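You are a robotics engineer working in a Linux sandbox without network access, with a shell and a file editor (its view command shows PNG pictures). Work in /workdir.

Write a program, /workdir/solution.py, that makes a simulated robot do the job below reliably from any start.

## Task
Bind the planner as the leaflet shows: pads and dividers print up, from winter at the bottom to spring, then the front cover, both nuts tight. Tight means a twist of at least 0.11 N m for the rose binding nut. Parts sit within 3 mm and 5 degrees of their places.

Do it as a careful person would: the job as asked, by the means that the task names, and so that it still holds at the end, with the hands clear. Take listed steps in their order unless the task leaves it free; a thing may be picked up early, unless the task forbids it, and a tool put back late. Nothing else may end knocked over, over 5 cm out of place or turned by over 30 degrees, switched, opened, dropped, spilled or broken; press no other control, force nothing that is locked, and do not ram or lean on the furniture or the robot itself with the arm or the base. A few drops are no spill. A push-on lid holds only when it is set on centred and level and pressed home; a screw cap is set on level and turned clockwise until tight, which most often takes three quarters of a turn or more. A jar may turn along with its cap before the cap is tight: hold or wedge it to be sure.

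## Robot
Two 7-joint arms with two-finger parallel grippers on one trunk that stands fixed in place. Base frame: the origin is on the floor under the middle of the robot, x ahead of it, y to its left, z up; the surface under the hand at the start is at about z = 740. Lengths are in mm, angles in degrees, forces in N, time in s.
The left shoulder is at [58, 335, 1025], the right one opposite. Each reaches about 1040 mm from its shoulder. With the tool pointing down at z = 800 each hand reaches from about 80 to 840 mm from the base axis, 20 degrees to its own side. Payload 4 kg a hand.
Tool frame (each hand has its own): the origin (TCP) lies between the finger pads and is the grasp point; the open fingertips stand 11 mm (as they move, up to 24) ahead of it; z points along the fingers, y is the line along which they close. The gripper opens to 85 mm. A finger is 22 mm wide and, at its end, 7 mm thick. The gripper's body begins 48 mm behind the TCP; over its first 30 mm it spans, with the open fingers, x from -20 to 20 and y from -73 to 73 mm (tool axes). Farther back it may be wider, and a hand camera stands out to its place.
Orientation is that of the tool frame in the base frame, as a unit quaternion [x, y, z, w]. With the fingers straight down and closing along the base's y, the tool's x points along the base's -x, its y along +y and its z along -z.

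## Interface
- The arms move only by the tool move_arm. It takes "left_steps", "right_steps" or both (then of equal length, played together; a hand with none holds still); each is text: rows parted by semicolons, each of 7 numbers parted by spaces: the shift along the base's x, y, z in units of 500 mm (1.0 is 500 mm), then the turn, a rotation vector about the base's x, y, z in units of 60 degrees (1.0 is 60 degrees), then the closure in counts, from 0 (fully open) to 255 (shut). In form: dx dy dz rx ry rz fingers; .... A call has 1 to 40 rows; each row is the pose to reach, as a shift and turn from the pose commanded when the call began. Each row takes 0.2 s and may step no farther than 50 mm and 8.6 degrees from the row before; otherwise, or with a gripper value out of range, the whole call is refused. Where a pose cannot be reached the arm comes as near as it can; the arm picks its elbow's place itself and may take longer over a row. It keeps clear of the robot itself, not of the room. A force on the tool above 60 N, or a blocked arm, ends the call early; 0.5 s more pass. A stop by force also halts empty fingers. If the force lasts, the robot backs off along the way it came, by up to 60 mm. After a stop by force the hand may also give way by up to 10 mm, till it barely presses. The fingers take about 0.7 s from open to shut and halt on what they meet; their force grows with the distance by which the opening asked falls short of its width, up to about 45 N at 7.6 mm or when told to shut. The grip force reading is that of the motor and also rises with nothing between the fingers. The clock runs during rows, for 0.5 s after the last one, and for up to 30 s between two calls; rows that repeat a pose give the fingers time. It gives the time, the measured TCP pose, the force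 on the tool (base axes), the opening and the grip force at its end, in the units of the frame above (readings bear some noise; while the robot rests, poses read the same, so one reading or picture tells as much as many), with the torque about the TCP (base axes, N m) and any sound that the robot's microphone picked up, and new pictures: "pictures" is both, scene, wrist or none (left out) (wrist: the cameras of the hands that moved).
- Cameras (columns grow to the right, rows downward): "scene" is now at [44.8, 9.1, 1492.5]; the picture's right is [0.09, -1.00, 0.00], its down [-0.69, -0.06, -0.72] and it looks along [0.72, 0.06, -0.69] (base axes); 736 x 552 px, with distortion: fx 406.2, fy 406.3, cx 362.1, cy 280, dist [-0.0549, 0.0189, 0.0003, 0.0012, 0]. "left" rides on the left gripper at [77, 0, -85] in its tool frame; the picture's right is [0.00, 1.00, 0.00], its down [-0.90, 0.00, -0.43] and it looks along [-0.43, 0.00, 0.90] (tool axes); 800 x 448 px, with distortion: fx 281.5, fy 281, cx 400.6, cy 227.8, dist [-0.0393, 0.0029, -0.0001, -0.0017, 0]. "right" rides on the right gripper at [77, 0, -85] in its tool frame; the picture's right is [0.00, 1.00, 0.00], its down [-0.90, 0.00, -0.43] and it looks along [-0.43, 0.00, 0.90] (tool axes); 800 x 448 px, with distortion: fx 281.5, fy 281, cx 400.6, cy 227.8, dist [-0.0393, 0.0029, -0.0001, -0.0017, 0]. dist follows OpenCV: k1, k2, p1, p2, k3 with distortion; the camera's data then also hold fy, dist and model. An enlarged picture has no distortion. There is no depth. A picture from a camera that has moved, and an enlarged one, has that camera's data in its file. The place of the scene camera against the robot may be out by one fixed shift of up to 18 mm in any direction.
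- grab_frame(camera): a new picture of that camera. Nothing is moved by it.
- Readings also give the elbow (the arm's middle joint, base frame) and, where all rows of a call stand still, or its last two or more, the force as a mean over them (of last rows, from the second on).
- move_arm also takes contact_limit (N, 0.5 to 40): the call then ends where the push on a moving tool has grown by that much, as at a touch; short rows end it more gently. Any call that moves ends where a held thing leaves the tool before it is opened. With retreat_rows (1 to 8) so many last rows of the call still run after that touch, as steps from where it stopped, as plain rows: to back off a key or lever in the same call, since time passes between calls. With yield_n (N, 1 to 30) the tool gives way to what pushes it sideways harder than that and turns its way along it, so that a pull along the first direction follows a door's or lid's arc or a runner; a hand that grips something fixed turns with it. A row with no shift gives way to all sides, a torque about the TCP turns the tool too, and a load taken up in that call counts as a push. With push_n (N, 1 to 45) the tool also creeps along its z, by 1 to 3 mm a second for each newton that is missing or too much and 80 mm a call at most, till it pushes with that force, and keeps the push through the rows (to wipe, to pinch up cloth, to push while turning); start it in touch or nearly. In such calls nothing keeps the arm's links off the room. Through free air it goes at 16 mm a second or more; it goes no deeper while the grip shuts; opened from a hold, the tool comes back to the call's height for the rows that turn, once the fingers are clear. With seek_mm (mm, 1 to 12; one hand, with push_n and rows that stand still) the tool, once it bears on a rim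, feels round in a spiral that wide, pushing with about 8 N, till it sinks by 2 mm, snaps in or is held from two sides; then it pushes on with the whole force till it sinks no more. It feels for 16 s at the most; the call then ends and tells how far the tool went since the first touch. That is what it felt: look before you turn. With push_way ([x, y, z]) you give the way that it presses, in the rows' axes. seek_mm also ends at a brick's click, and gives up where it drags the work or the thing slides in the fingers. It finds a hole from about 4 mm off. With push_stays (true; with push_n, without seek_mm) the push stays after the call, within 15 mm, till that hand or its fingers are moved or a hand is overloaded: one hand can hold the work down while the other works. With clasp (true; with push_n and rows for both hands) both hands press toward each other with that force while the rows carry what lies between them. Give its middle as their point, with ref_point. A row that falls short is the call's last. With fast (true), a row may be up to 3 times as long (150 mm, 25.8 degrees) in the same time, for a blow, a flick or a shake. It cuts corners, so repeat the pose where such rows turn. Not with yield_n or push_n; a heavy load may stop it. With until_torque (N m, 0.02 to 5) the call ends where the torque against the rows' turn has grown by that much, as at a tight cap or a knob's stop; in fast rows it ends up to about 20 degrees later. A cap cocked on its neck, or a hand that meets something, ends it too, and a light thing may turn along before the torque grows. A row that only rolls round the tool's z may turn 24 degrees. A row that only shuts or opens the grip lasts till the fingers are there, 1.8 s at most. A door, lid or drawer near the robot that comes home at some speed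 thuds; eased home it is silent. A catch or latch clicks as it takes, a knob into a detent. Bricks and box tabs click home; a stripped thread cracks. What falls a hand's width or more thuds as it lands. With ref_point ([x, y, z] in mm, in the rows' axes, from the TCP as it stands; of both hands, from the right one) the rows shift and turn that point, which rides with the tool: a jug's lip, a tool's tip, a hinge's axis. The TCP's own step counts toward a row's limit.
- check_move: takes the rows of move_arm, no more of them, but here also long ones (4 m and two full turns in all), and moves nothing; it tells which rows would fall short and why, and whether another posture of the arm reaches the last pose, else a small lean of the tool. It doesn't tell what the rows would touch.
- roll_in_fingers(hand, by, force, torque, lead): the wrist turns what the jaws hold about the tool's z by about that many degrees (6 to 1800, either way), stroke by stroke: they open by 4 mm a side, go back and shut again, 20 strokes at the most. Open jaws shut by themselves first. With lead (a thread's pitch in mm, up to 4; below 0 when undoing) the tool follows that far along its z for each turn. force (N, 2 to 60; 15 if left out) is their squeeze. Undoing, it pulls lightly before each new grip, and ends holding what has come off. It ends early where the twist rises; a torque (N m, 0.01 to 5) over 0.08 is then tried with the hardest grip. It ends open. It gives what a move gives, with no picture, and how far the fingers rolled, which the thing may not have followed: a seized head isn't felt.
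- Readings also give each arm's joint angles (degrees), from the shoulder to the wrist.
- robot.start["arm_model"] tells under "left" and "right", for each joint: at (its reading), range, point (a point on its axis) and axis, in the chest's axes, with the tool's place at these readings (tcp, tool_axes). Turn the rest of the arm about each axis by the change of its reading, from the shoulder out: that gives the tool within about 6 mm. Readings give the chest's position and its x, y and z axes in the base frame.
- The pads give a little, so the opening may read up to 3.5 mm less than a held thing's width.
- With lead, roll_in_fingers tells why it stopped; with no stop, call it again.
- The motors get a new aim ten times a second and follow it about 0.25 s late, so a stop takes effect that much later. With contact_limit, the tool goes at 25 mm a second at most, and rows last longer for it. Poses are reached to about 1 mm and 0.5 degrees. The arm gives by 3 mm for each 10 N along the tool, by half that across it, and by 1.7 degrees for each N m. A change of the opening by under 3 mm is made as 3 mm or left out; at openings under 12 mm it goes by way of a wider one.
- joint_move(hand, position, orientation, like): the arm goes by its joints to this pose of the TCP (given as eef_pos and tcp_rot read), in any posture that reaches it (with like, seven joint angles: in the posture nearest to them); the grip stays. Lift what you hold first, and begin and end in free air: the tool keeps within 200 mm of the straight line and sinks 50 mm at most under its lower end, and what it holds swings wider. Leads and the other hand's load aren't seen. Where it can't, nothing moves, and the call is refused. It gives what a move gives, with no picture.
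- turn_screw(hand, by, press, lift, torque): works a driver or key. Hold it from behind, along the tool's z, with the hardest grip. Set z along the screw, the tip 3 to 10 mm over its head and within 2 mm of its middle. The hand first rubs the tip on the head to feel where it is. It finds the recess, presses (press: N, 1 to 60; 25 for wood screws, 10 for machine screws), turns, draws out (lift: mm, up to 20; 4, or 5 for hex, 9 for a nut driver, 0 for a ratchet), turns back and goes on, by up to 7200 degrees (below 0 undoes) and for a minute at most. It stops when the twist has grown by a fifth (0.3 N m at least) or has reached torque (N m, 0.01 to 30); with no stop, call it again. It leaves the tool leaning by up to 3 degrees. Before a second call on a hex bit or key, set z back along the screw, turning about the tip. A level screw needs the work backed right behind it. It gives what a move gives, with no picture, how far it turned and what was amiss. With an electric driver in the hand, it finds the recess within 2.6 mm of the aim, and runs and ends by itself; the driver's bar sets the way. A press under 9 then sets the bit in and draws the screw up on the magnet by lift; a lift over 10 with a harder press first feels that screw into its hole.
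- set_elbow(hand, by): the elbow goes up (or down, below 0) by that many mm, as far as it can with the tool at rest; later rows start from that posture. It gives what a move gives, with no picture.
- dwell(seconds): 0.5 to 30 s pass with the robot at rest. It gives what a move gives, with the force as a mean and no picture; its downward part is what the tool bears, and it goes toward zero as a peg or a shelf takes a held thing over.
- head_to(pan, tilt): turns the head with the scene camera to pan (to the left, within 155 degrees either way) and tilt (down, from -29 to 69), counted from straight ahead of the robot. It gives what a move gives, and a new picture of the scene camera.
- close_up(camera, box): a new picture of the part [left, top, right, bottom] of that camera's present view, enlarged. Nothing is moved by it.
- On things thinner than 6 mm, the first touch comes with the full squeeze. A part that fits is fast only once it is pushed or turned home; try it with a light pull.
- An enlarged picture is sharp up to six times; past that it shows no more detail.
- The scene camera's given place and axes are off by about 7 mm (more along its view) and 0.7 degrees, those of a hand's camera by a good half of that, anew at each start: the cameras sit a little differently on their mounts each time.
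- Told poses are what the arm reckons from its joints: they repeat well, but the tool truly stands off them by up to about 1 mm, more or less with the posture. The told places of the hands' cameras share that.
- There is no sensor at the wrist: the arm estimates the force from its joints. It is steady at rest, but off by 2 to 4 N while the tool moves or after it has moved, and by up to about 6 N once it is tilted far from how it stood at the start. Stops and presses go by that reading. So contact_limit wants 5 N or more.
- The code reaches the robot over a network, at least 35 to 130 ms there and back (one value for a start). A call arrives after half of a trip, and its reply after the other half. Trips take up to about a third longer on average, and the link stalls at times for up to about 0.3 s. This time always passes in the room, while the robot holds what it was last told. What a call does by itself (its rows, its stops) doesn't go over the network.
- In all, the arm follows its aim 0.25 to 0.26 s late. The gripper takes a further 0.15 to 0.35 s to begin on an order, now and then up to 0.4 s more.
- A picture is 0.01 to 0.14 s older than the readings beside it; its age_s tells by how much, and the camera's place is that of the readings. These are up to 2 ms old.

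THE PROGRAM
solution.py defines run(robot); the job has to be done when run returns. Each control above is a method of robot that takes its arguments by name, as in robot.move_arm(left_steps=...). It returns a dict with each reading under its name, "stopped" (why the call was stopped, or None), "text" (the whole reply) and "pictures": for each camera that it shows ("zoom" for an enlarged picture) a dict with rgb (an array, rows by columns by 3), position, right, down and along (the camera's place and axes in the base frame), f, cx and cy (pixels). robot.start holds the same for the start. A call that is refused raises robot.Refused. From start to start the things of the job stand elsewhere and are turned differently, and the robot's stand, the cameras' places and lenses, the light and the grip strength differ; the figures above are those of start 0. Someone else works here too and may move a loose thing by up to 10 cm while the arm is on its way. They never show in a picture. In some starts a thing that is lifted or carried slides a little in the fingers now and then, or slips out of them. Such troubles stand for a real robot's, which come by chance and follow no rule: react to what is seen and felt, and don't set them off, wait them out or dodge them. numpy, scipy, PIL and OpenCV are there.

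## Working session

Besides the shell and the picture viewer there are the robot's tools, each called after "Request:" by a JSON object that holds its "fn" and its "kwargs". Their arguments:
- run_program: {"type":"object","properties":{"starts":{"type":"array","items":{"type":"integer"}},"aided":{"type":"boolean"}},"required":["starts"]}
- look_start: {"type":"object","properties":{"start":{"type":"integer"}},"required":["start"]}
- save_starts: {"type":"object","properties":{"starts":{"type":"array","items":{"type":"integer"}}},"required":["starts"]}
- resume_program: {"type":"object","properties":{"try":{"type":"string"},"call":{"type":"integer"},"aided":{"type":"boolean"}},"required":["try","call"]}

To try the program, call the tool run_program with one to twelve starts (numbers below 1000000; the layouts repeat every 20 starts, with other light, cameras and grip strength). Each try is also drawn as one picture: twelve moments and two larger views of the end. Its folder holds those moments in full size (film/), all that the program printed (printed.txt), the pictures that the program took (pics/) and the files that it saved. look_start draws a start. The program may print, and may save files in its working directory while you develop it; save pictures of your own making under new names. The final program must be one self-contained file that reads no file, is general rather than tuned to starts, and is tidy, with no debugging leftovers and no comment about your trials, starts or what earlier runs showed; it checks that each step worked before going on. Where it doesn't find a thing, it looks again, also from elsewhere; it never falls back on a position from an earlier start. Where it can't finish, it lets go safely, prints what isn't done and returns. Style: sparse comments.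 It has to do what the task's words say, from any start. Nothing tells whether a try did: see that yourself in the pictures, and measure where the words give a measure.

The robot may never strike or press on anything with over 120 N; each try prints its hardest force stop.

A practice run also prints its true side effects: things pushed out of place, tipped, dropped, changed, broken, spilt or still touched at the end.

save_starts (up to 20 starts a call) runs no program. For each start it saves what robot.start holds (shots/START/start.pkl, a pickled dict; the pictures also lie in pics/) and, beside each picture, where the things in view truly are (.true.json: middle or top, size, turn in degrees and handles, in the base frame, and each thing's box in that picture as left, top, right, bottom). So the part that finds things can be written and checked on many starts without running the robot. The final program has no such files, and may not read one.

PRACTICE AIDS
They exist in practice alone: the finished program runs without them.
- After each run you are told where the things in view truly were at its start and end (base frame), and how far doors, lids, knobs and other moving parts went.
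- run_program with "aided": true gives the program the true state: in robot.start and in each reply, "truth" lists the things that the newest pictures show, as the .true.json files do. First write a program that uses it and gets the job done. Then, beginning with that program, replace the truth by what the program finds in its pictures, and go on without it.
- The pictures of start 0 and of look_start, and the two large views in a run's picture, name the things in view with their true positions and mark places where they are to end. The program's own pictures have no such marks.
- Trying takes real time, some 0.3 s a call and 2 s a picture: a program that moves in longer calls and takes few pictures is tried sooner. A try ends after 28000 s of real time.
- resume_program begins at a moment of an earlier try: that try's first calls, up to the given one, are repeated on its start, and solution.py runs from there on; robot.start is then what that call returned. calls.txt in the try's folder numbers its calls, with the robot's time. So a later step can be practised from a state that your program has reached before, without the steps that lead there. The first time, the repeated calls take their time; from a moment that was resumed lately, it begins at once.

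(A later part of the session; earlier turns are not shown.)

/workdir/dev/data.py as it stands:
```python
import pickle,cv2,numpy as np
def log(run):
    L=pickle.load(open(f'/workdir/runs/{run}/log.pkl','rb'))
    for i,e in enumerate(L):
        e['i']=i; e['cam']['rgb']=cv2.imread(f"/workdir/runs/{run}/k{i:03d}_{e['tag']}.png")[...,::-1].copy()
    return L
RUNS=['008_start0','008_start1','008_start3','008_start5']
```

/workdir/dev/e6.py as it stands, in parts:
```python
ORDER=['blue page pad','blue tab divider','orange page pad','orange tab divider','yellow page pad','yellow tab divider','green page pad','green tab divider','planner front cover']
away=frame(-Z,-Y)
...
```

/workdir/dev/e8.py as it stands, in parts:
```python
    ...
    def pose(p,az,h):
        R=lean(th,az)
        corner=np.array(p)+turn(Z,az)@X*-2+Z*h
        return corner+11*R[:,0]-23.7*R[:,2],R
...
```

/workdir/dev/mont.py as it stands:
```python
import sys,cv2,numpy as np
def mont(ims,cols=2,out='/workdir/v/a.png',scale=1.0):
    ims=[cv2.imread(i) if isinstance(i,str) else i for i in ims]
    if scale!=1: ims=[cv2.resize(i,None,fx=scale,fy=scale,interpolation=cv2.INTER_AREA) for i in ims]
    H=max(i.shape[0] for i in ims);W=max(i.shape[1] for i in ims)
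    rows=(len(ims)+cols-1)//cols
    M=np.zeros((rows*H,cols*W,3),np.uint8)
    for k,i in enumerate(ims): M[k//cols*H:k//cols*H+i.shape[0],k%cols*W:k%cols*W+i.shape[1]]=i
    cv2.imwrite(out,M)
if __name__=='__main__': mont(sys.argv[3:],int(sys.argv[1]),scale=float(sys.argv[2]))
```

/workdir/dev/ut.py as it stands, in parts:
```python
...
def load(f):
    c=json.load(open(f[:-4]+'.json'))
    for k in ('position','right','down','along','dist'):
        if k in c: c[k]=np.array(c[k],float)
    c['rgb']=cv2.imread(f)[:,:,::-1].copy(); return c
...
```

```bash
cd /workdir/dev; cat > vis.py <<'E'
import cv2
import numpy as np
from scipy.ndimage import map_coordinates
from scipy.optimize import least_squares, linear_sum_assignment
from scipy.spatial.transform import Rotation

X, Y, Z = np.eye(3)

# Sizes in mm; heights count from the table top.
COVER = np.array([113.0, 158.0])
JIG_TOP, POST_TOP = 38.0, 77.0
HUES = {"orange": 25, "yellow": 52, "green": 135, "blue": 218, "pink": 337}


def unit(v):
    return np.asarray(v, float) / np.linalg.norm(v)


def turn(axis, degrees):
    return Rotation.from_rotvec(unit(axis) * degrees, degrees=True).as_matrix()


def heading(degrees):
    return turn(Z, degrees) @ X


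def ramp(values, low, high):
    return np.clip((values - low) / (high - low), 0, 1)


class View:
    """A picture and its camera. `mount` (shift, turn in camera axes) corrects the told pose."""

    def __init__(self, picture, mount):
        self.rgb = np.asarray(picture["rgb"], np.float32) / 255
        self.told_at = np.array(picture["position"], float)
        self.told_axes = Rotation.from_matrix(
            np.array([picture[k] for k in ("right", "down", "along")], float).T).as_matrix()
        self.focal = np.array([picture["f"], picture.get("fy") or picture["f"]], float)
        self.centre = np.array([picture["cx"], picture["cy"]], float)
        self.dist = np.zeros(5) if picture.get("dist") is None else np.array(picture["dist"], float)
        self.mount = mount

    @property
    def at(self):
        return self.told_at + self.told_axes @ self.mount[:3]

    @property
    def axes(self):
        return self.told_axes @ Rotation.from_rotvec(self.mount[3:], degrees=True).as_matrix()

    def project(self, points):
        d = (np.asarray(points, float) - self.at) @ self.axes
        x, y = (np.clip(d[..., i] / np.maximum(d[..., 2], 1), -2, 2) for i in (0, 1))
        k1, k2, p1, p2, k3 = self.dist
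        r = x * x + y * y
        g = 1 + r * (k1 + r * (k2 + r * k3))
        bent = [x * g + 2 * p1 * x * y + p2 * (r + 2 * x * x), y * g + p1 * (r + 2 * y * y) + 2 * p2 * x * y]
        return self.centre + self.focal * np.stack(bent, -1)

    def sees(self, points, margin=2):
        uv = self.project(points)
        return np.all((uv > margin) & (uv < np.array(self.rgb.shape[1::-1]) - 1 - margin), axis=-1)

    def sample(self, image, points):
        """The image at a rows x columns x 3 array of points."""
        uv = self.project(points).astype(np.float32)
        return cv2.remap(image, uv[..., 0], uv[..., 1], cv2.INTER_LINEAR)

    def hsv(self):
        return cv2.split(cv2.cvtColor(cv2.GaussianBlur(self.rgb, (0, 0), 0.7), cv2.COLOR_RGB2HSV))

    def likeness(self, colour):
        hue, sat, val = self.hsv()
        off = np.abs((hue - HUES[colour] + 180) % 360 - 180)
        near, far = {"orange": (8, 16), "yellow": (10, 20)}.get(colour, (20, 45))
        like = ramp(off, far, near) * ramp(sat, 0.1, 0.4) * ramp(val, 0.08, 0.25)
        if colour == "blue":
            like *= ramp(sat * val, 0.1, 0.45)
        return like.astype(np.float32)


def plane(origin, a, b, half_a, half_b, step):
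    """Grid of points, rows along a and columns along b."""
    rows, cols = (np.arange(-round(h / step), round(h / step) + 1) * step for h in (half_a, half_b))
    return origin + rows[:, None, None] * a + cols[None, :, None] * b


def peak(score):
    return np.unravel_index(np.argmax(score), score.shape)


def find_jig(views, table):
    """Middle and yaw of the pink back cover, or None."""
    grid = plane(np.array([720, 0, table + JIG_TOP]), X, Y, 300, 450, 2)
    best = (0.75, None)
    for view in views:
        pink = (view.sample(view.likeness("pink"), grid) > 0.5).astype(np.uint8)
        pink = cv2.morphologyEx(pink, cv2.MORPH_OPEN, np.ones((5, 5), np.uint8))
        for outline in cv2.findContours(pink, cv2.RETR_EXTERNAL, cv2.CHAIN_APPROX_NONE)[0]:
            (col, row), size, angle = cv2.minAreaRect(outline)
            size = 2 * np.array(size) + 2
            fit = 4 * cv2.contourArea(outline) / size.prod() - np.abs(np.sort(size) / COVER - 1).sum()
            if fit > best[0]:
                yaw = -angle + (90 if size[0] < size[1] else 0)
                best = (fit, (grid[0, 0] + 2 * (row * X + col * Y), (yaw + 90) % 180 - 90))
    return best[1]


def cover_rim(view, centre, yaw, spots):
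    """Points on the back cover's outline as the view sees it, with their outward normals."""
    R = turn(Z, yaw)
    points, normals = spots[:, :3] @ R.T + centre, spots[:, 3:] @ R.T
    facing = np.sum((view.at - points) * normals, 1) > 0
    return points - 3 * facing[:, None] * Z, normals


def rim_spots():
    spots = []
    for sign in (-1, 1):
        spots += [(sign * COVER[0] / 2, s, 0, sign, 0, 0) for s in np.linspace(-58, 58, 16)]
        spots += [(s, sign * COVER[1] / 2, 0, 0, sign, 0) for s in np.linspace(-36, 36, 12)]
    return np.array(spots)


def falling_edges(profiles, offsets):
    """Where each profile falls most steeply, and by how much."""
    fall = -cv2.GaussianBlur(np.gradient(profiles, axis=1), (0, 1), 2.0)
    top = np.clip(np.argmax(fall, 1), 1, len(offsets) - 2)
    a, b, c = (fall[np.arange(len(top)), top + k] for k in (-1, 0, 1))
    shift = np.clip(0.5 * (a - c) / np.minimum(a - 2 * b + c, -1e-9), -1, 1)
    return offsets[top] + shift * (offsets[1] - offsets[0]), b


def calibrate(views, centre, yaw):
    """Fits the jig's pose and the cameras' mounts to the back cover's outline in all views."""
    mounts = list({id(v.mount): v.mount for v in views}.values())
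    spots = rim_spots()
    state = np.r_[centre, yaw, 0, np.concatenate(mounts)]
    spread = np.r_[50, 50, 3, 20, 0.5, np.tile([3, 3, 3, 0.4, 0.4, 0.4], len(mounts))]
    prior = np.r_[centre, yaw, np.zeros(len(state) - 4)]
    pinks = [np.minimum(v.rgb[..., 0], v.rgb[..., 2] + 0.1) - v.rgb[..., 1] for v in views]

    def adopt(state):
        for mount, values in zip(mounts, state[5:].reshape(-1, 6)):
            mount[:] = values

    def misfit(state, marks):
        adopt(state)
        parts = []
        for view, used, uv, across in marks:
            points, normals = cover_rim(view, state[:3], state[3], spots[used])
            parts.append(np.sum((view.project(points + state[4] * normals) - uv) * across, 1))
        return np.r_[np.concatenate(parts) / 2, (state - prior) / spread]

    for reach in (16, 6, 3):
        marks = []
        offsets = np.linspace(-reach, reach, 61)
        for view, pink in zip(views, pinks):
            points, normals = cover_rim(view, state[:3], state[3], spots)
            rays = points[:, None] + offsets[None, :, None] * normals[:, None]
            profiles = view.sample(pink, rays)
            found, _ = falling_edges(profiles, offsets)
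            used = (profiles[:, :5].mean(1) > 0.08) & (profiles[:, -5:].mean(1) < 0.03) & view.sees(rays).all(1)
            points, normals = (points + found[:, None] * normals)[used], normals[used]
            along = view.project(points + np.cross(Z, normals)) - view.project(points)
            across = along[:, ::-1] * (1, -1) / np.sum(along ** 2, 1, keepdims=True)
            marks.append((view, used, view.project(points), across))
        fit = least_squares(misfit, state, args=(marks,), loss="soft_l1", f_scale=0.3)
        state = fit.x
        adopt(state)
    errors = 2 * np.abs(fit.fun[:-len(state)])
    return state[:3], state[3], np.median(errors), len(errors) / len(spots) / len(views), state[4]
E
cat > t1.py <<'E'
from vis import *
from data import *
import time
np.set_printoptions(precision=2,suppress=True,linewidth=200)
for r in RUNS:
    L=log(r); tr=L[6]['truth']['planner back cover']['centre']
    for sel,name in (([2,5,7,9,11,13,15,18,20,22,24,26],'all'),([2,5,7,9,15,18,20,26],'few'),([2,5,6,8,14,17,19,25],'few nozoom')):
        M={'left':np.zeros(6),'right':np.zeros(6)}
        V=[View(L[i]['cam'],M[L[i]['hand']]) for i in sel]
        t=time.time(); j=find_jig(V[:2],740)
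        out=calibrate(V,*j)
        print(r,name,tr,j[0],round(j[1],1),out[0],np.array(out[1:]),M['left'],M['right'],'%.1f'%(time.time()-t))
E
python3 t1.py
```

```text
008_start0 all [765.0, 70.0, 796.0] [764.  70. 778.] 0.0 [764.99  69.03 777.81] [-0.01  0.26  0.93 -0.12] [-0.57  0.99 -2.47  0.    0.19  0.01] [-3.9  -1.07 -9.01 -0.19 -0.05 -0.28] 0.5
008_start0 few [765.0, 70.0, 796.0] [764.  70. 778.] 0.0 [764.95  68.96 777.98] [-0.08  0.23  0.89 -0.12] [-0.34  0.3  -3.   -0.09  0.14  0.08] [-3.73 -0.78 -9.23 -0.18 -0.07 -0.25] 0.3
008_start0 few nozoom [765.0, 70.0, 796.0] [764.  70. 778.] 0.0 [765.53  68.87 777.4 ] [-0.09  0.29  0.98  0.15] [-0.48  1.58 -2.85  0.12  0.17  0.09] [-2.48 -0.24 -8.81 -0.09 -0.21 -0.18] 0.3
008_start1 all [765.0, 20.0, 796.0] [758.  21. 778.] 0.0 [764.6   19.16 777.63] [-0.05  0.2   0.92 -0.19] [-5.37 -0.38  6.15  0.14 -0.51  0.15] [ 0.98 -2.98 -3.62  0.36  0.38 -0.19] 0.5
008_start1 few [765.0, 20.0, 796.0] [758.  21. 778.] 0.0 [764.82  19.19 776.38] [-0.03  0.14  0.88 -0.3 ] [-6.93  0.54  8.24  0.25 -0.22  0.03] [ 1.62 -2.89 -2.2   0.36  0.27 -0.13] 0.4
008_start1 few nozoom [765.0, 20.0, 796.0] [758.  21. 778.] 0.0 [764.64  19.13 775.92] [-0.06  0.19  0.97 -0.21] [-5.92  1.93  8.84  0.42 -0.35 -0.  ] [ 2.55 -1.86 -1.61  0.45  0.15 -0.09] 0.3
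008_start3 all [815.0, -30.0, 796.0] [811. -29. 778.] 0.0 [815.68 -30.81 778.6 ] [ 0.05  0.34  0.92 -0.06] [-3.43  3.94 -0.19 -0.18 -0.43 -0.13] [-2.06 -3.94 -4.89 -0.33  0.59  0.13] 0.4
008_start3 few [815.0, -30.0, 796.0] [811. -29. 778.] 0.0 [815.94 -31.08 779.14] [-0.02  0.23  0.9  -0.07] [-4.01  2.75 -0.59 -0.3  -0.32 -0.07] [-1.27 -3.51 -5.42 -0.28  0.49  0.22] 0.3
008_start3 few nozoom [815.0, -30.0, 796.0] [811. -29. 778.] 0.0 [816.06 -31.08 779.27] [0.1  0.28 0.99 0.03] [-4.37  3.75 -0.11 -0.18 -0.21 -0.19] [-0.85 -2.27 -4.98 -0.05  0.47  0.12] 0.3
008_start5 all [765.0, 20.0, 796.0] [759.  23. 778.] 0.0 [764.68  20.07 778.4 ] [-0.31  0.24  0.92 -0.21] [ 0.23 -3.52 -8.87 -0.13 -0.13  0.37] [ 0.2  -3.07 -2.62 -0.22  0.44  0.05] 0.4
008_start5 few [765.0, 20.0, 796.0] [759.  23. 778.] 0.0 [764.8   19.81 776.58] [-0.28  0.21  0.89 -0.33] [-1.02 -2.75 -6.58 -0.08  0.09  0.24] [ 0.2  -1.61 -0.18 -0.04  0.46  0.07] 0.3
008_start5 few nozoom [765.0, 20.0, 796.0] [759.  23. 778.] 0.0 [763.3   21.14 773.6 ] [ 0.22  0.34  0.98 -0.19] [-0.15  1.05 -3.05  0.06  0.08 -0.45] [-0.84 -0.2   1.9  -0.04  0.5  -0.1 ] 0.3
```

```bash
cd /workdir/dev; ls ../runs/008_start1 | grep nut; ls ../runs/009_start3/pics; A=../runs/008_start1; B=../runs/008_start3; python3 mont.py 2 1 $A/k082_nuts.png $B/k083_nutpre.png $B/k084_nutprez.png $A/k085_nuthand.png $B/k085_nuthand.png $A/k086_nutend.png $A/k090_nuthand.png $(ls ../runs/009_start3/pics/*zoom*.png | head -1)
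```

```text
k082_nuts.png
k083_nutpre.png
k084_nutprez.png
k085_nuthand.png
k086_nutend.png
k087_nuts.png
k088_nutpre.png
k089_nutprez.png
k090_nuthand.png
000_left.json
000_left.png
000_right.json
000_right.png
000_scene.json
000_scene.png
005_right.json
005_right.png
006_right.json
006_right.png
014_right.json
014_right.png
015_zoom.json
015_zoom.png
019_right.json
019_right.png
021_right.json
021_right.png
025_right.json
025_right.png
028_right.json
028_right.png
032_right.json
032_right.png
036_right.json
036_right.png
039_right.json
039_right.png
043_right.json
043_right.png
047_right.json
047_right.png
051_right.json
051_right.png
055_right.json
055_right.png
059_right.json
059_right.png
063_right.json
063_right.png
067_right.json
067_right.png
080_right.json
080_right.png
092_right.json
092_right.png
096_right.json
096_right.png
099_right.json
099_right.png
103_right.json
103_right.png
107_right.json
107_right.png
110_right.json
110_right.png
114_right.json
114_right.png
117_right.json
117_right.png
121_right.json
121_right.png
124_right.json
124_right.png
128_right.json
128_right.png
132_right.json
132_right.png
135_right.json
135_right.png
139_right.json
139_right.png
142_right.json
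142_right.png
147_right.json
147_right.png
150_right.json
150_right.png
```

View /workdir/v/a.png

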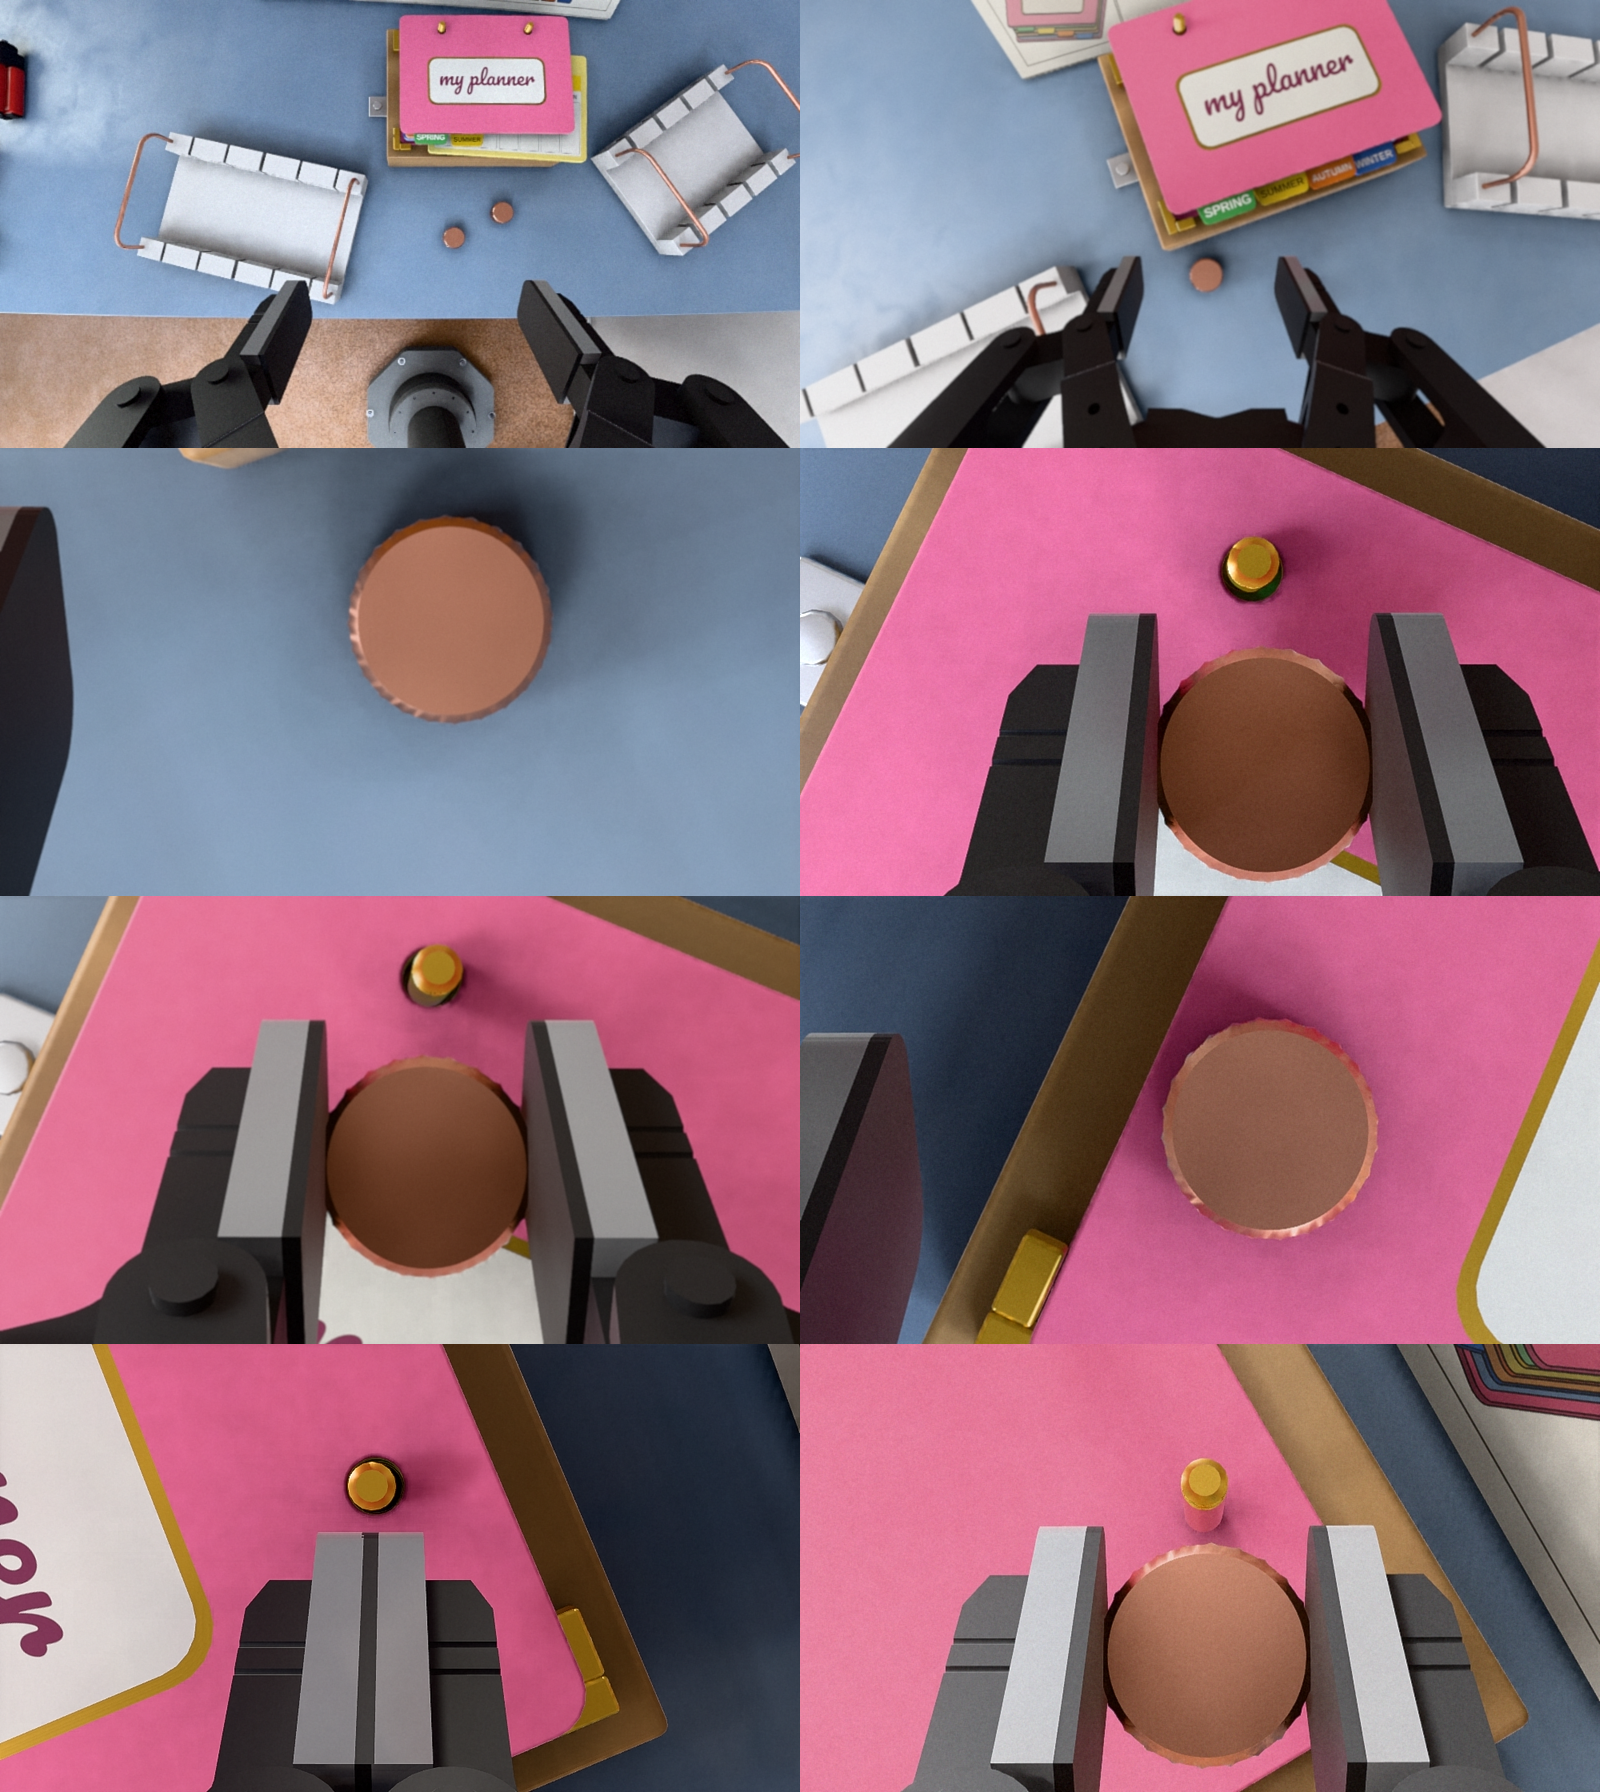

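```bash
cd /workdir/dev; cat > vis2.py <<'E'
from vis import *
from collections import namedtuple

Sheet = namedtuple("Sheet", "name colour length depth thick")
PADS = {c: Sheet(c + " pad", c, 150, 105, 5) for c in ("blue", "orange", "yellow", "green")}
DIVIDERS = {c: Sheet(c + " divider", c, 150, 105, 2) for c in PADS}
FRONT = Sheet("front cover", "pink", 158, 113, 3)
SLOT_PITCH, SLOT_FLOOR, TABLE = 40.0, 8.0, 740.0


def edge_scores(views, likes, sheet, centre, yaw, reach, step):
    """How well the sheet's top edge, standing at each place round `centre`, fits the views."""
    e, n = heading(yaw), heading(yaw + 90)
    origin = np.r_[centre[:2], TABLE + SLOT_FLOOR + sheet.depth]
    rim = round((sheet.length / 2 + 8) / step)
    grid = plane(origin, e, n, (round(reach[0] / step) + rim) * step, reach[1], step)
    across = (grid[0] - origin) @ n
    gap = max(2.0, 1.5 * step)
    total = 0
    for view, like in zip(views, likes):
        side = np.clip(((view.at - origin) @ n - across) / 3, -1, 1)[None, :, None]
        inner = view.sample(like, grid - side * n * max(0, sheet.thick - gap) / 2)
        left, right = (view.sample(like, grid + s * n * (sheet.thick + gap) / 2) for s in (-1, 1))
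        outer = (left * (1 + side[..., 0]) + right * (1 - side[..., 0])) / 2
        sums = np.cumsum(inner - outer, 0)
        half = round(sheet.length / 2 / step)
        rows = np.arange(rim, len(grid) - rim)
        within = sums[rows + half] - sums[rows - half]
        total = total + (2 * within - (sums[rows + rim] - sums[rows - rim])) / (2 * half)
    return total / len(views), grid[rim:len(grid) - rim]


def find_rack(views, slots, centre, yaws, reach, step):
    """Best place for a row of slots; `slots` maps each one's offset to the sheets it may hold."""
    sheets = {s for options in slots.values() for s in options}
    likes = {s: [v.likeness(s.colour) for v in views] for s in sheets}
    margin = round(max(map(abs, slots)) / step)
    best = (-9,)
    for yaw in yaws:
        maps = {s: edge_scores(views, likes[s], s, centre, yaw, (reach, reach + margin * step), step) for s in sheets}
        places = next(iter(maps.values()))[1]
        cols = np.arange(margin, places.shape[1] - margin)
        loose = {s: cv2.dilate(m[0].astype(np.float32), np.ones((1, 3), np.uint8)) for s, m in maps.items()}
        total = sum(np.max([(loose[s] + maps[s][0])[:, cols + round(u / step)] / 2 for s in options], 0)
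                    for u, options in slots.items()) / len(slots)
        row, col = peak(total)
        if total[row, col] > best[0]:
            each = {(u, s): loose[s][row, cols[col] + round(u / step)] for u in slots for s in slots[u]}
            best = (total[row, col], places[row, cols[col]], yaw, each)
    return best


def find_edge(view, sheet, centre, yaw):
    """Refines one standing sheet: score, middle of its top edge, yaw."""
    like = [view.likeness(sheet.colour)]
    best = (-9,)
    for trial in yaw + np.arange(-5, 5.1, 0.5):
        score, places = edge_scores([view], like, sheet, centre, trial, (15, 12), 0.5)
        if score.max() > best[0]:
            best = (score.max(), places[peak(score)], trial)
    return best
E
cat > t2.py <<'E'
from vis2 import *
from data import *
import time
np.set_printoptions(precision=1,suppress=True,linewidth=200)
def cal(L):
    M={'left':np.zeros(6),'right':np.zeros(6)}
    V=[View(L[i]['cam'],M[L[i]['hand']]) for i in [2,5,7,9,11,13,15,18,20,22,24,26]]
    return M,calibrate(V,*find_jig(V[:2],740))
def tname(s): return 'planner front cover' if s is FRONT else s.colour+(' page pad' if 'pad' in s.name else ' tab divider')
if __name__=='__main__':
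  for r in RUNS:
    L=log(r); M,_=cal(L); T=L[6]['truth']
    for idx,sheets,c in (((0,1,2),list(DIVIDERS.values())+[FRONT],(700,290)),((3,4,5),list(PADS.values()),(700,-260))):
        V=[View(L[i]['cam'],M[L[i]['hand']]) for i in idx]; n=len(sheets)
        slots={(k-(n-1)/2)*40:sheets for k in range(n)}
        t=time.time(); sc,c,yaw,each=find_rack(V,slots,np.array(c),np.arange(-50,51,2.5),170,2)
        m=np.array([[each[u,s] for s in sheets] for u in slots]); a=linear_sum_assignment(-m)[1]
        tr=T['tab rack' if n==5 else 'pad rack']
        print(r,'%.2f'%sc,c,yaw,tr['centre'],tr['yaw']+90,[(sheets[j].colour,round(float(m[i,j]),2)) for i,j in enumerate(a)],'second %.2f'%np.sort(m,1)[:,-2].max(),'%.1fs'%(time.time()-t))
    for e in L:
        if e['tag']=='pre':
            s=[s for s in list(PADS.values())+list(DIVIDERS.values())+[FRONT] if tname(s)==e['name']][0]; t=e['truth'][e['name']]
            yaw=(t['yaw']+90)%180-90; c=np.array(t['centre'])
            sc,p,y=find_edge(View(e['cam'],M[e['hand']]),s,c+[4,-5,0],yaw+2)
            print('    ',s.name,'%.2f'%sc,'along %.1f across %.1f yaw %.1f'%((p-c)@heading(yaw),(p-c)@heading(yaw+90),y-yaw))
E
python3 t2.py
```

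```text
008_start0 0.29 [705.7 370.3 853. ] 22.5 [709.0, 373.0, 771.0] 21.0 [('orange', 0.29), ('green', 0.25), ('pink', 0.36), ('blue', 0.29), ('yellow', 0.33)] second 0.17 6.6s
008_start0 0.36 [ 719.7 -241.6  853. ] -5.0 [722.0, -242.0, 771.0] -6.0 [('yellow', 0.67), ('blue', 0.1), ('green', 0.18), ('orange', 0.55)] second 0.05 4.8s
     blue pad 0.19 along 2.0 across 0.9 yaw 0.0
     blue divider 0.85 along 0.4 across 0.9 yaw 0.0
     orange pad 0.53 along 0.1 across -1.0 yaw -1.0
     orange divider 0.47 along -4.1 across -16.6 yaw 0.0
     yellow pad 0.95 along 1.0 across -0.0 yaw -0.5
     yellow divider 0.75 along 1.4 across -1.1 yaw 0.5
     green pad 0.32 along 2.5 across 0.4 yaw 0.0
     green divider 0.78 along 0.9 across 0.4 yaw 0.0
     front cover 0.66 along 0.4 across -0.1 yaw 0.0
008_start1 0.48 [644.1 265.7 853. ] -17.5 [644.0, 267.0, 771.0] -17.0 [('orange', 0.5), ('green', 0.4), ('pink', 0.63), ('blue', 0.41), ('yellow', 0.57)] second 0.16 6.6s
008_start1 0.46 [ 697.7 -232.3  853. ] 35.0 [701.0, -230.0, 771.0] 35.0 [('yellow', 0.71), ('blue', 0.24), ('green', 0.31), ('orange', 0.62)] second 0.11 4.6s
     blue pad 0.38 along 1.4 across 0.1 yaw 0.0
     blue divider 0.87 along -0.2 across -0.6 yaw 0.0
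     orange pad 0.89 along -0.2 across 1.1 yaw 0.5
     orange divider 0.68 along 0.5 across -1.4 yaw -0.5
     yellow pad 0.86 along -0.7 across 1.1 yaw 1.0
     yellow divider 0.77 along 1.6 across -1.9 yaw -1.0
     green pad 0.41 along 1.4 across 1.1 yaw 0.0
     green divider 0.72 along -0.4 across -2.3 yaw -1.5
     front cover 0.79 along 0.5 across -2.4 yaw -0.5
008_start3 0.41 [679.5 230.8 853. ] 7.5 [680.0, 232.0, 771.0] 6.0 [('orange', 0.24), ('green', 0.44), ('pink', 0.5), ('blue', 0.47), ('yellow', 0.51)] second 0.15 5.8s
008_start3 0.41 [ 731.2 -257.8  853. ] -22.5 [732.0, -257.0, 771.0] -24.0 [('yellow', 0.69), ('blue', 0.19), ('green', 0.29), ('orange', 0.46)] second 0.14 4.6s
     blue pad 0.37 along 2.1 across 1.0 yaw 1.0
     blue divider 0.87 along 0.9 across -0.4 yaw 0.5
     orange pad 0.75 along -0.8 across 0.1 yaw -0.5
     orange divider 0.82 along 0.4 across -1.4 yaw 0.5
     yellow pad 0.81 along 2.7 across 0.0 yaw 0.5
     yellow divider 0.91 along 0.5 across -0.9 yaw 0.0
     green pad 0.43 along 2.6 across 1.0 yaw 1.0
     green divider 0.83 along 0.5 across -0.9 yaw 0.0
     front cover 0.70 along 0.5 across -0.9 yaw 0.0
008_start5 0.35 [730. 270. 853.] 0.0 [732.0, 270.0, 771.0] 0.0 [('orange', 0.29), ('green', 0.28), ('pink', 0.44), ('blue', 0.25), ('yellow', 0.5)] second 0.09 6.3s
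008_start5 0.37 [ 676.1 -208.4  853. ] 35.0 [677.0, -208.0, 771.0] 36.0 [('yellow', 0.72), ('blue', 0.14), ('green', 0.18), ('orange', 0.46)] second 0.18 4.4s
     blue pad 0.32 along 3.4 across 1.6 yaw -0.5
```

```bash
cd /workdir/dev; python3 - <<'E'
from t2 import *
from mont import mont
ims=[]
L=log('008_start0'); P=[e for e in L if e['tag']=='pre']
for k,c in ((3,'orange'),(0,'blue'),(6,'green')):
    v=View(P[k]['cam'],np.zeros(6)); ims+=[P[k]['cam']['rgb'][...,::-1],cv2.cvtColor((v.likeness(c)*255).astype(np.uint8),cv2.COLOR_GRAY2BGR)]
mont(ims,2)
for r in RUNS:
    L=log(r); M,_=cal(L)
    for e in L:
        if e['tag']=='pre':
            t=e['truth'][e['name']]; v=View(e['cam'],M[e['hand']]); yaw=(t['yaw']+90)%180-90
            c=np.array(t['centre']); c[2]=861 if 'cover' in e['name'] else 853
            g=plane(c,heading(yaw),heading(yaw+90),60,.6,.6); h=[np.median(v.sample(x,g)) for x in v.hsv()]
            print(r[-1],e['name'],np.round(h,2).tolist())
E
```

```text
0 blue page pad [219.41000366210938, 0.2800000011920929, 0.8600000143051147]
0 blue tab divider [220.16000366210938, 0.46000000834465027, 0.8600000143051147]
0 orange page pad [24.93000030517578, 0.4699999988079071, 1.0]
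0 orange tab divider [20.829999923706055, 0.6600000262260437, 0.8700000047683716]
0 yellow page pad [44.380001068115234, 0.49000000953674316, 1.0]
0 yellow tab divider [41.83000183105469, 0.30000001192092896, 0.9800000190734863]
0 green page pad [108.62999725341797, 0.23999999463558197, 0.8500000238418579]
0 green tab divider [115.5999984741211, 0.4099999964237213, 0.75]
0 planner front cover [345.989990234375, 0.38999998569488525, 0.9800000190734863]
1 blue page pad [218.57000732421875, 0.3400000035762787, 0.8999999761581421]
1 blue tab divider [219.24000549316406, 0.5699999928474426, 0.8700000047683716]
1 orange page pad [24.729999542236328, 0.4699999988079071, 0.8299999833106995]
1 orange tab divider [21.889999389648438, 0.5699999928474426, 0.8399999737739563]
1 yellow page pad [46.689998626708984, 0.46000000834465027, 0.8299999833106995]
1 yellow tab divider [48.36000061035156, 0.5, 0.9599999785423279]
1 green page pad [125.88999938964844, 0.2199999988079071, 0.7200000286102295]
1 green tab divider [122.87000274658203, 0.3199999928474426, 0.5299999713897705]
1 planner front cover [337.1499938964844, 0.36000001430511475, 1.0]
3 blue page pad [215.6999969482422, 0.3199999928474426, 0.9100000262260437]
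3 blue tab divider [219.8300018310547, 0.5199999809265137, 0.800000011920929]
3 orange page pad [26.299999237060547, 0.4399999976158142, 0.9300000071525574]
3 orange tab divider [21.31999969482422, 0.6000000238418579, 0.8500000238418579]
3 yellow page pad [49.0, 0.41999998688697815, 0.8799999952316284]
3 yellow tab divider [44.5, 0.4300000071525574, 0.9200000166893005]
3 green page pad [125.8499984741211, 0.23000000417232513, 0.8799999952316284]
3 green tab divider [124.87999725341797, 0.3700000047683716, 0.6399999856948853]
3 planner front cover [342.239990234375, 0.3700000047683716, 0.949999988079071]
5 blue page pad [217.1300048828125, 0.3100000023841858, 0.800000011920929]
```

View /workdir/v/a.png

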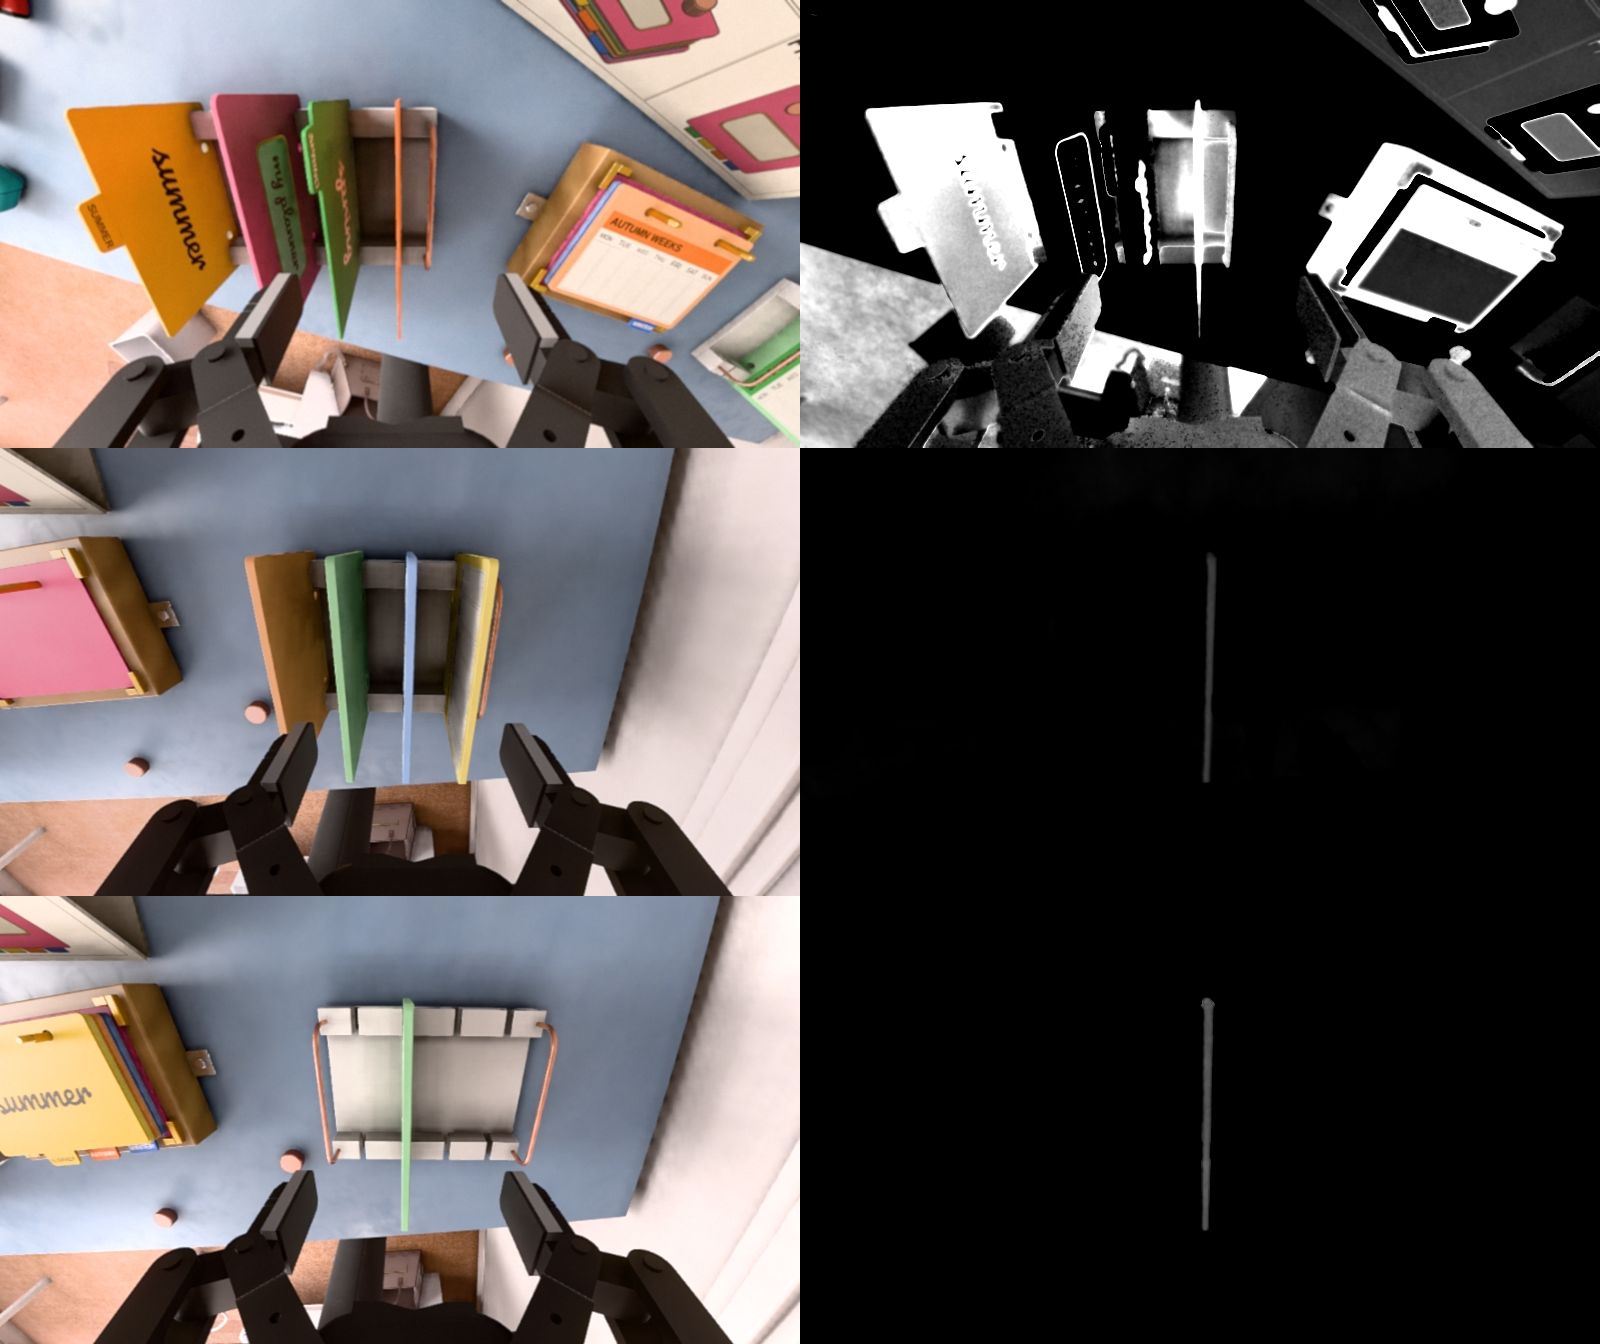

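```bash
cd /workdir/dev; python3 - <<'E'
from t2 import *
from mont import mont
np.set_printoptions(precision=2)
ims=[]
for s in range(20):
    d=pickle.load(open(f'../shots/{s}/start.pkl','rb')); out=[]
    for cam in ('scene','left','right'):
        v=View(d['pictures'][cam],np.zeros(6))
        g=plane(np.array([640,0,740.]),X,Y,100,450,4); ok=v.sees(g); px=v.sample(v.rgb,g)[ok]
        px=px[(px[:,2]>px[:,0]*1.05)&(px[:,1]>px[:,0])&(px[:,2]>.25)]
        m=np.median(px,0) if len(px) else np.ones(3); out.append(np.r_[m/m[1]][[0,2]].tolist()+[m[1]])
        if cam=='right': ims.append(d['pictures'][cam]['rgb'][...,::-1])
    print(s,np.array(out).ravel())
mont(ims,5,scale=.4)
E
```

```text
0 [0.9  1.11 0.49 0.94 1.12 0.68 0.92 1.13 0.56]
1 [0.81 1.24 0.4  0.82 1.23 0.59 0.87 1.21 0.47]
2 [0.92 1.14 0.47 0.88 1.18 0.53 0.92 1.1  0.44]
3 [0.82 1.19 0.38 0.86 1.16 0.59 0.86 1.17 0.58]
4 [0.8  1.2  0.48 0.81 1.2  0.62 0.84 1.16 0.59]
5 [0.89 1.19 0.42 0.88 1.16 0.59 0.88 1.17 0.54]
6 [0.84 1.17 0.47 0.87 1.18 0.77 0.85 1.17 0.58]
7 [0.87 1.15 0.41 0.89 1.13 0.59 0.86 1.12 0.53]
8 [0.88 1.12 0.5  0.87 1.12 0.55 0.89 1.11 0.6 ]
9 [0.81 1.18 0.42 0.85 1.16 0.63 0.91 1.13 0.53]
10 [0.85 1.19 0.45 0.86 1.2  0.63 0.88 1.16 0.62]
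11 [0.91 1.13 0.45 0.9  1.14 0.49 0.88 1.79 0.16]
12 [0.86 1.13 0.49 0.87 1.16 0.52 0.87 1.11 0.46]
13 [0.87 1.16 0.49 0.88 1.16 0.56 0.88 1.15 0.55]
14 [0.84 1.23 0.46 0.83 1.21 0.55 0.86 1.2  0.46]
15 [0.85 1.13 0.44 0.88 1.13 0.64 0.89 1.11 0.58]
16 [0.85 1.18 0.47 0.86 1.16 0.59 0.9  1.16 0.56]
17 [0.83 1.17 0.43 0.84 1.16 0.45 0.87 1.13 0.45]
18 [0.84 1.2  0.37 0.8  1.22 0.52 0.79 1.23 0.55]
19 [0.82 1.19 0.38 0.86 1.13 0.63 0.88 1.14 0.61]
```

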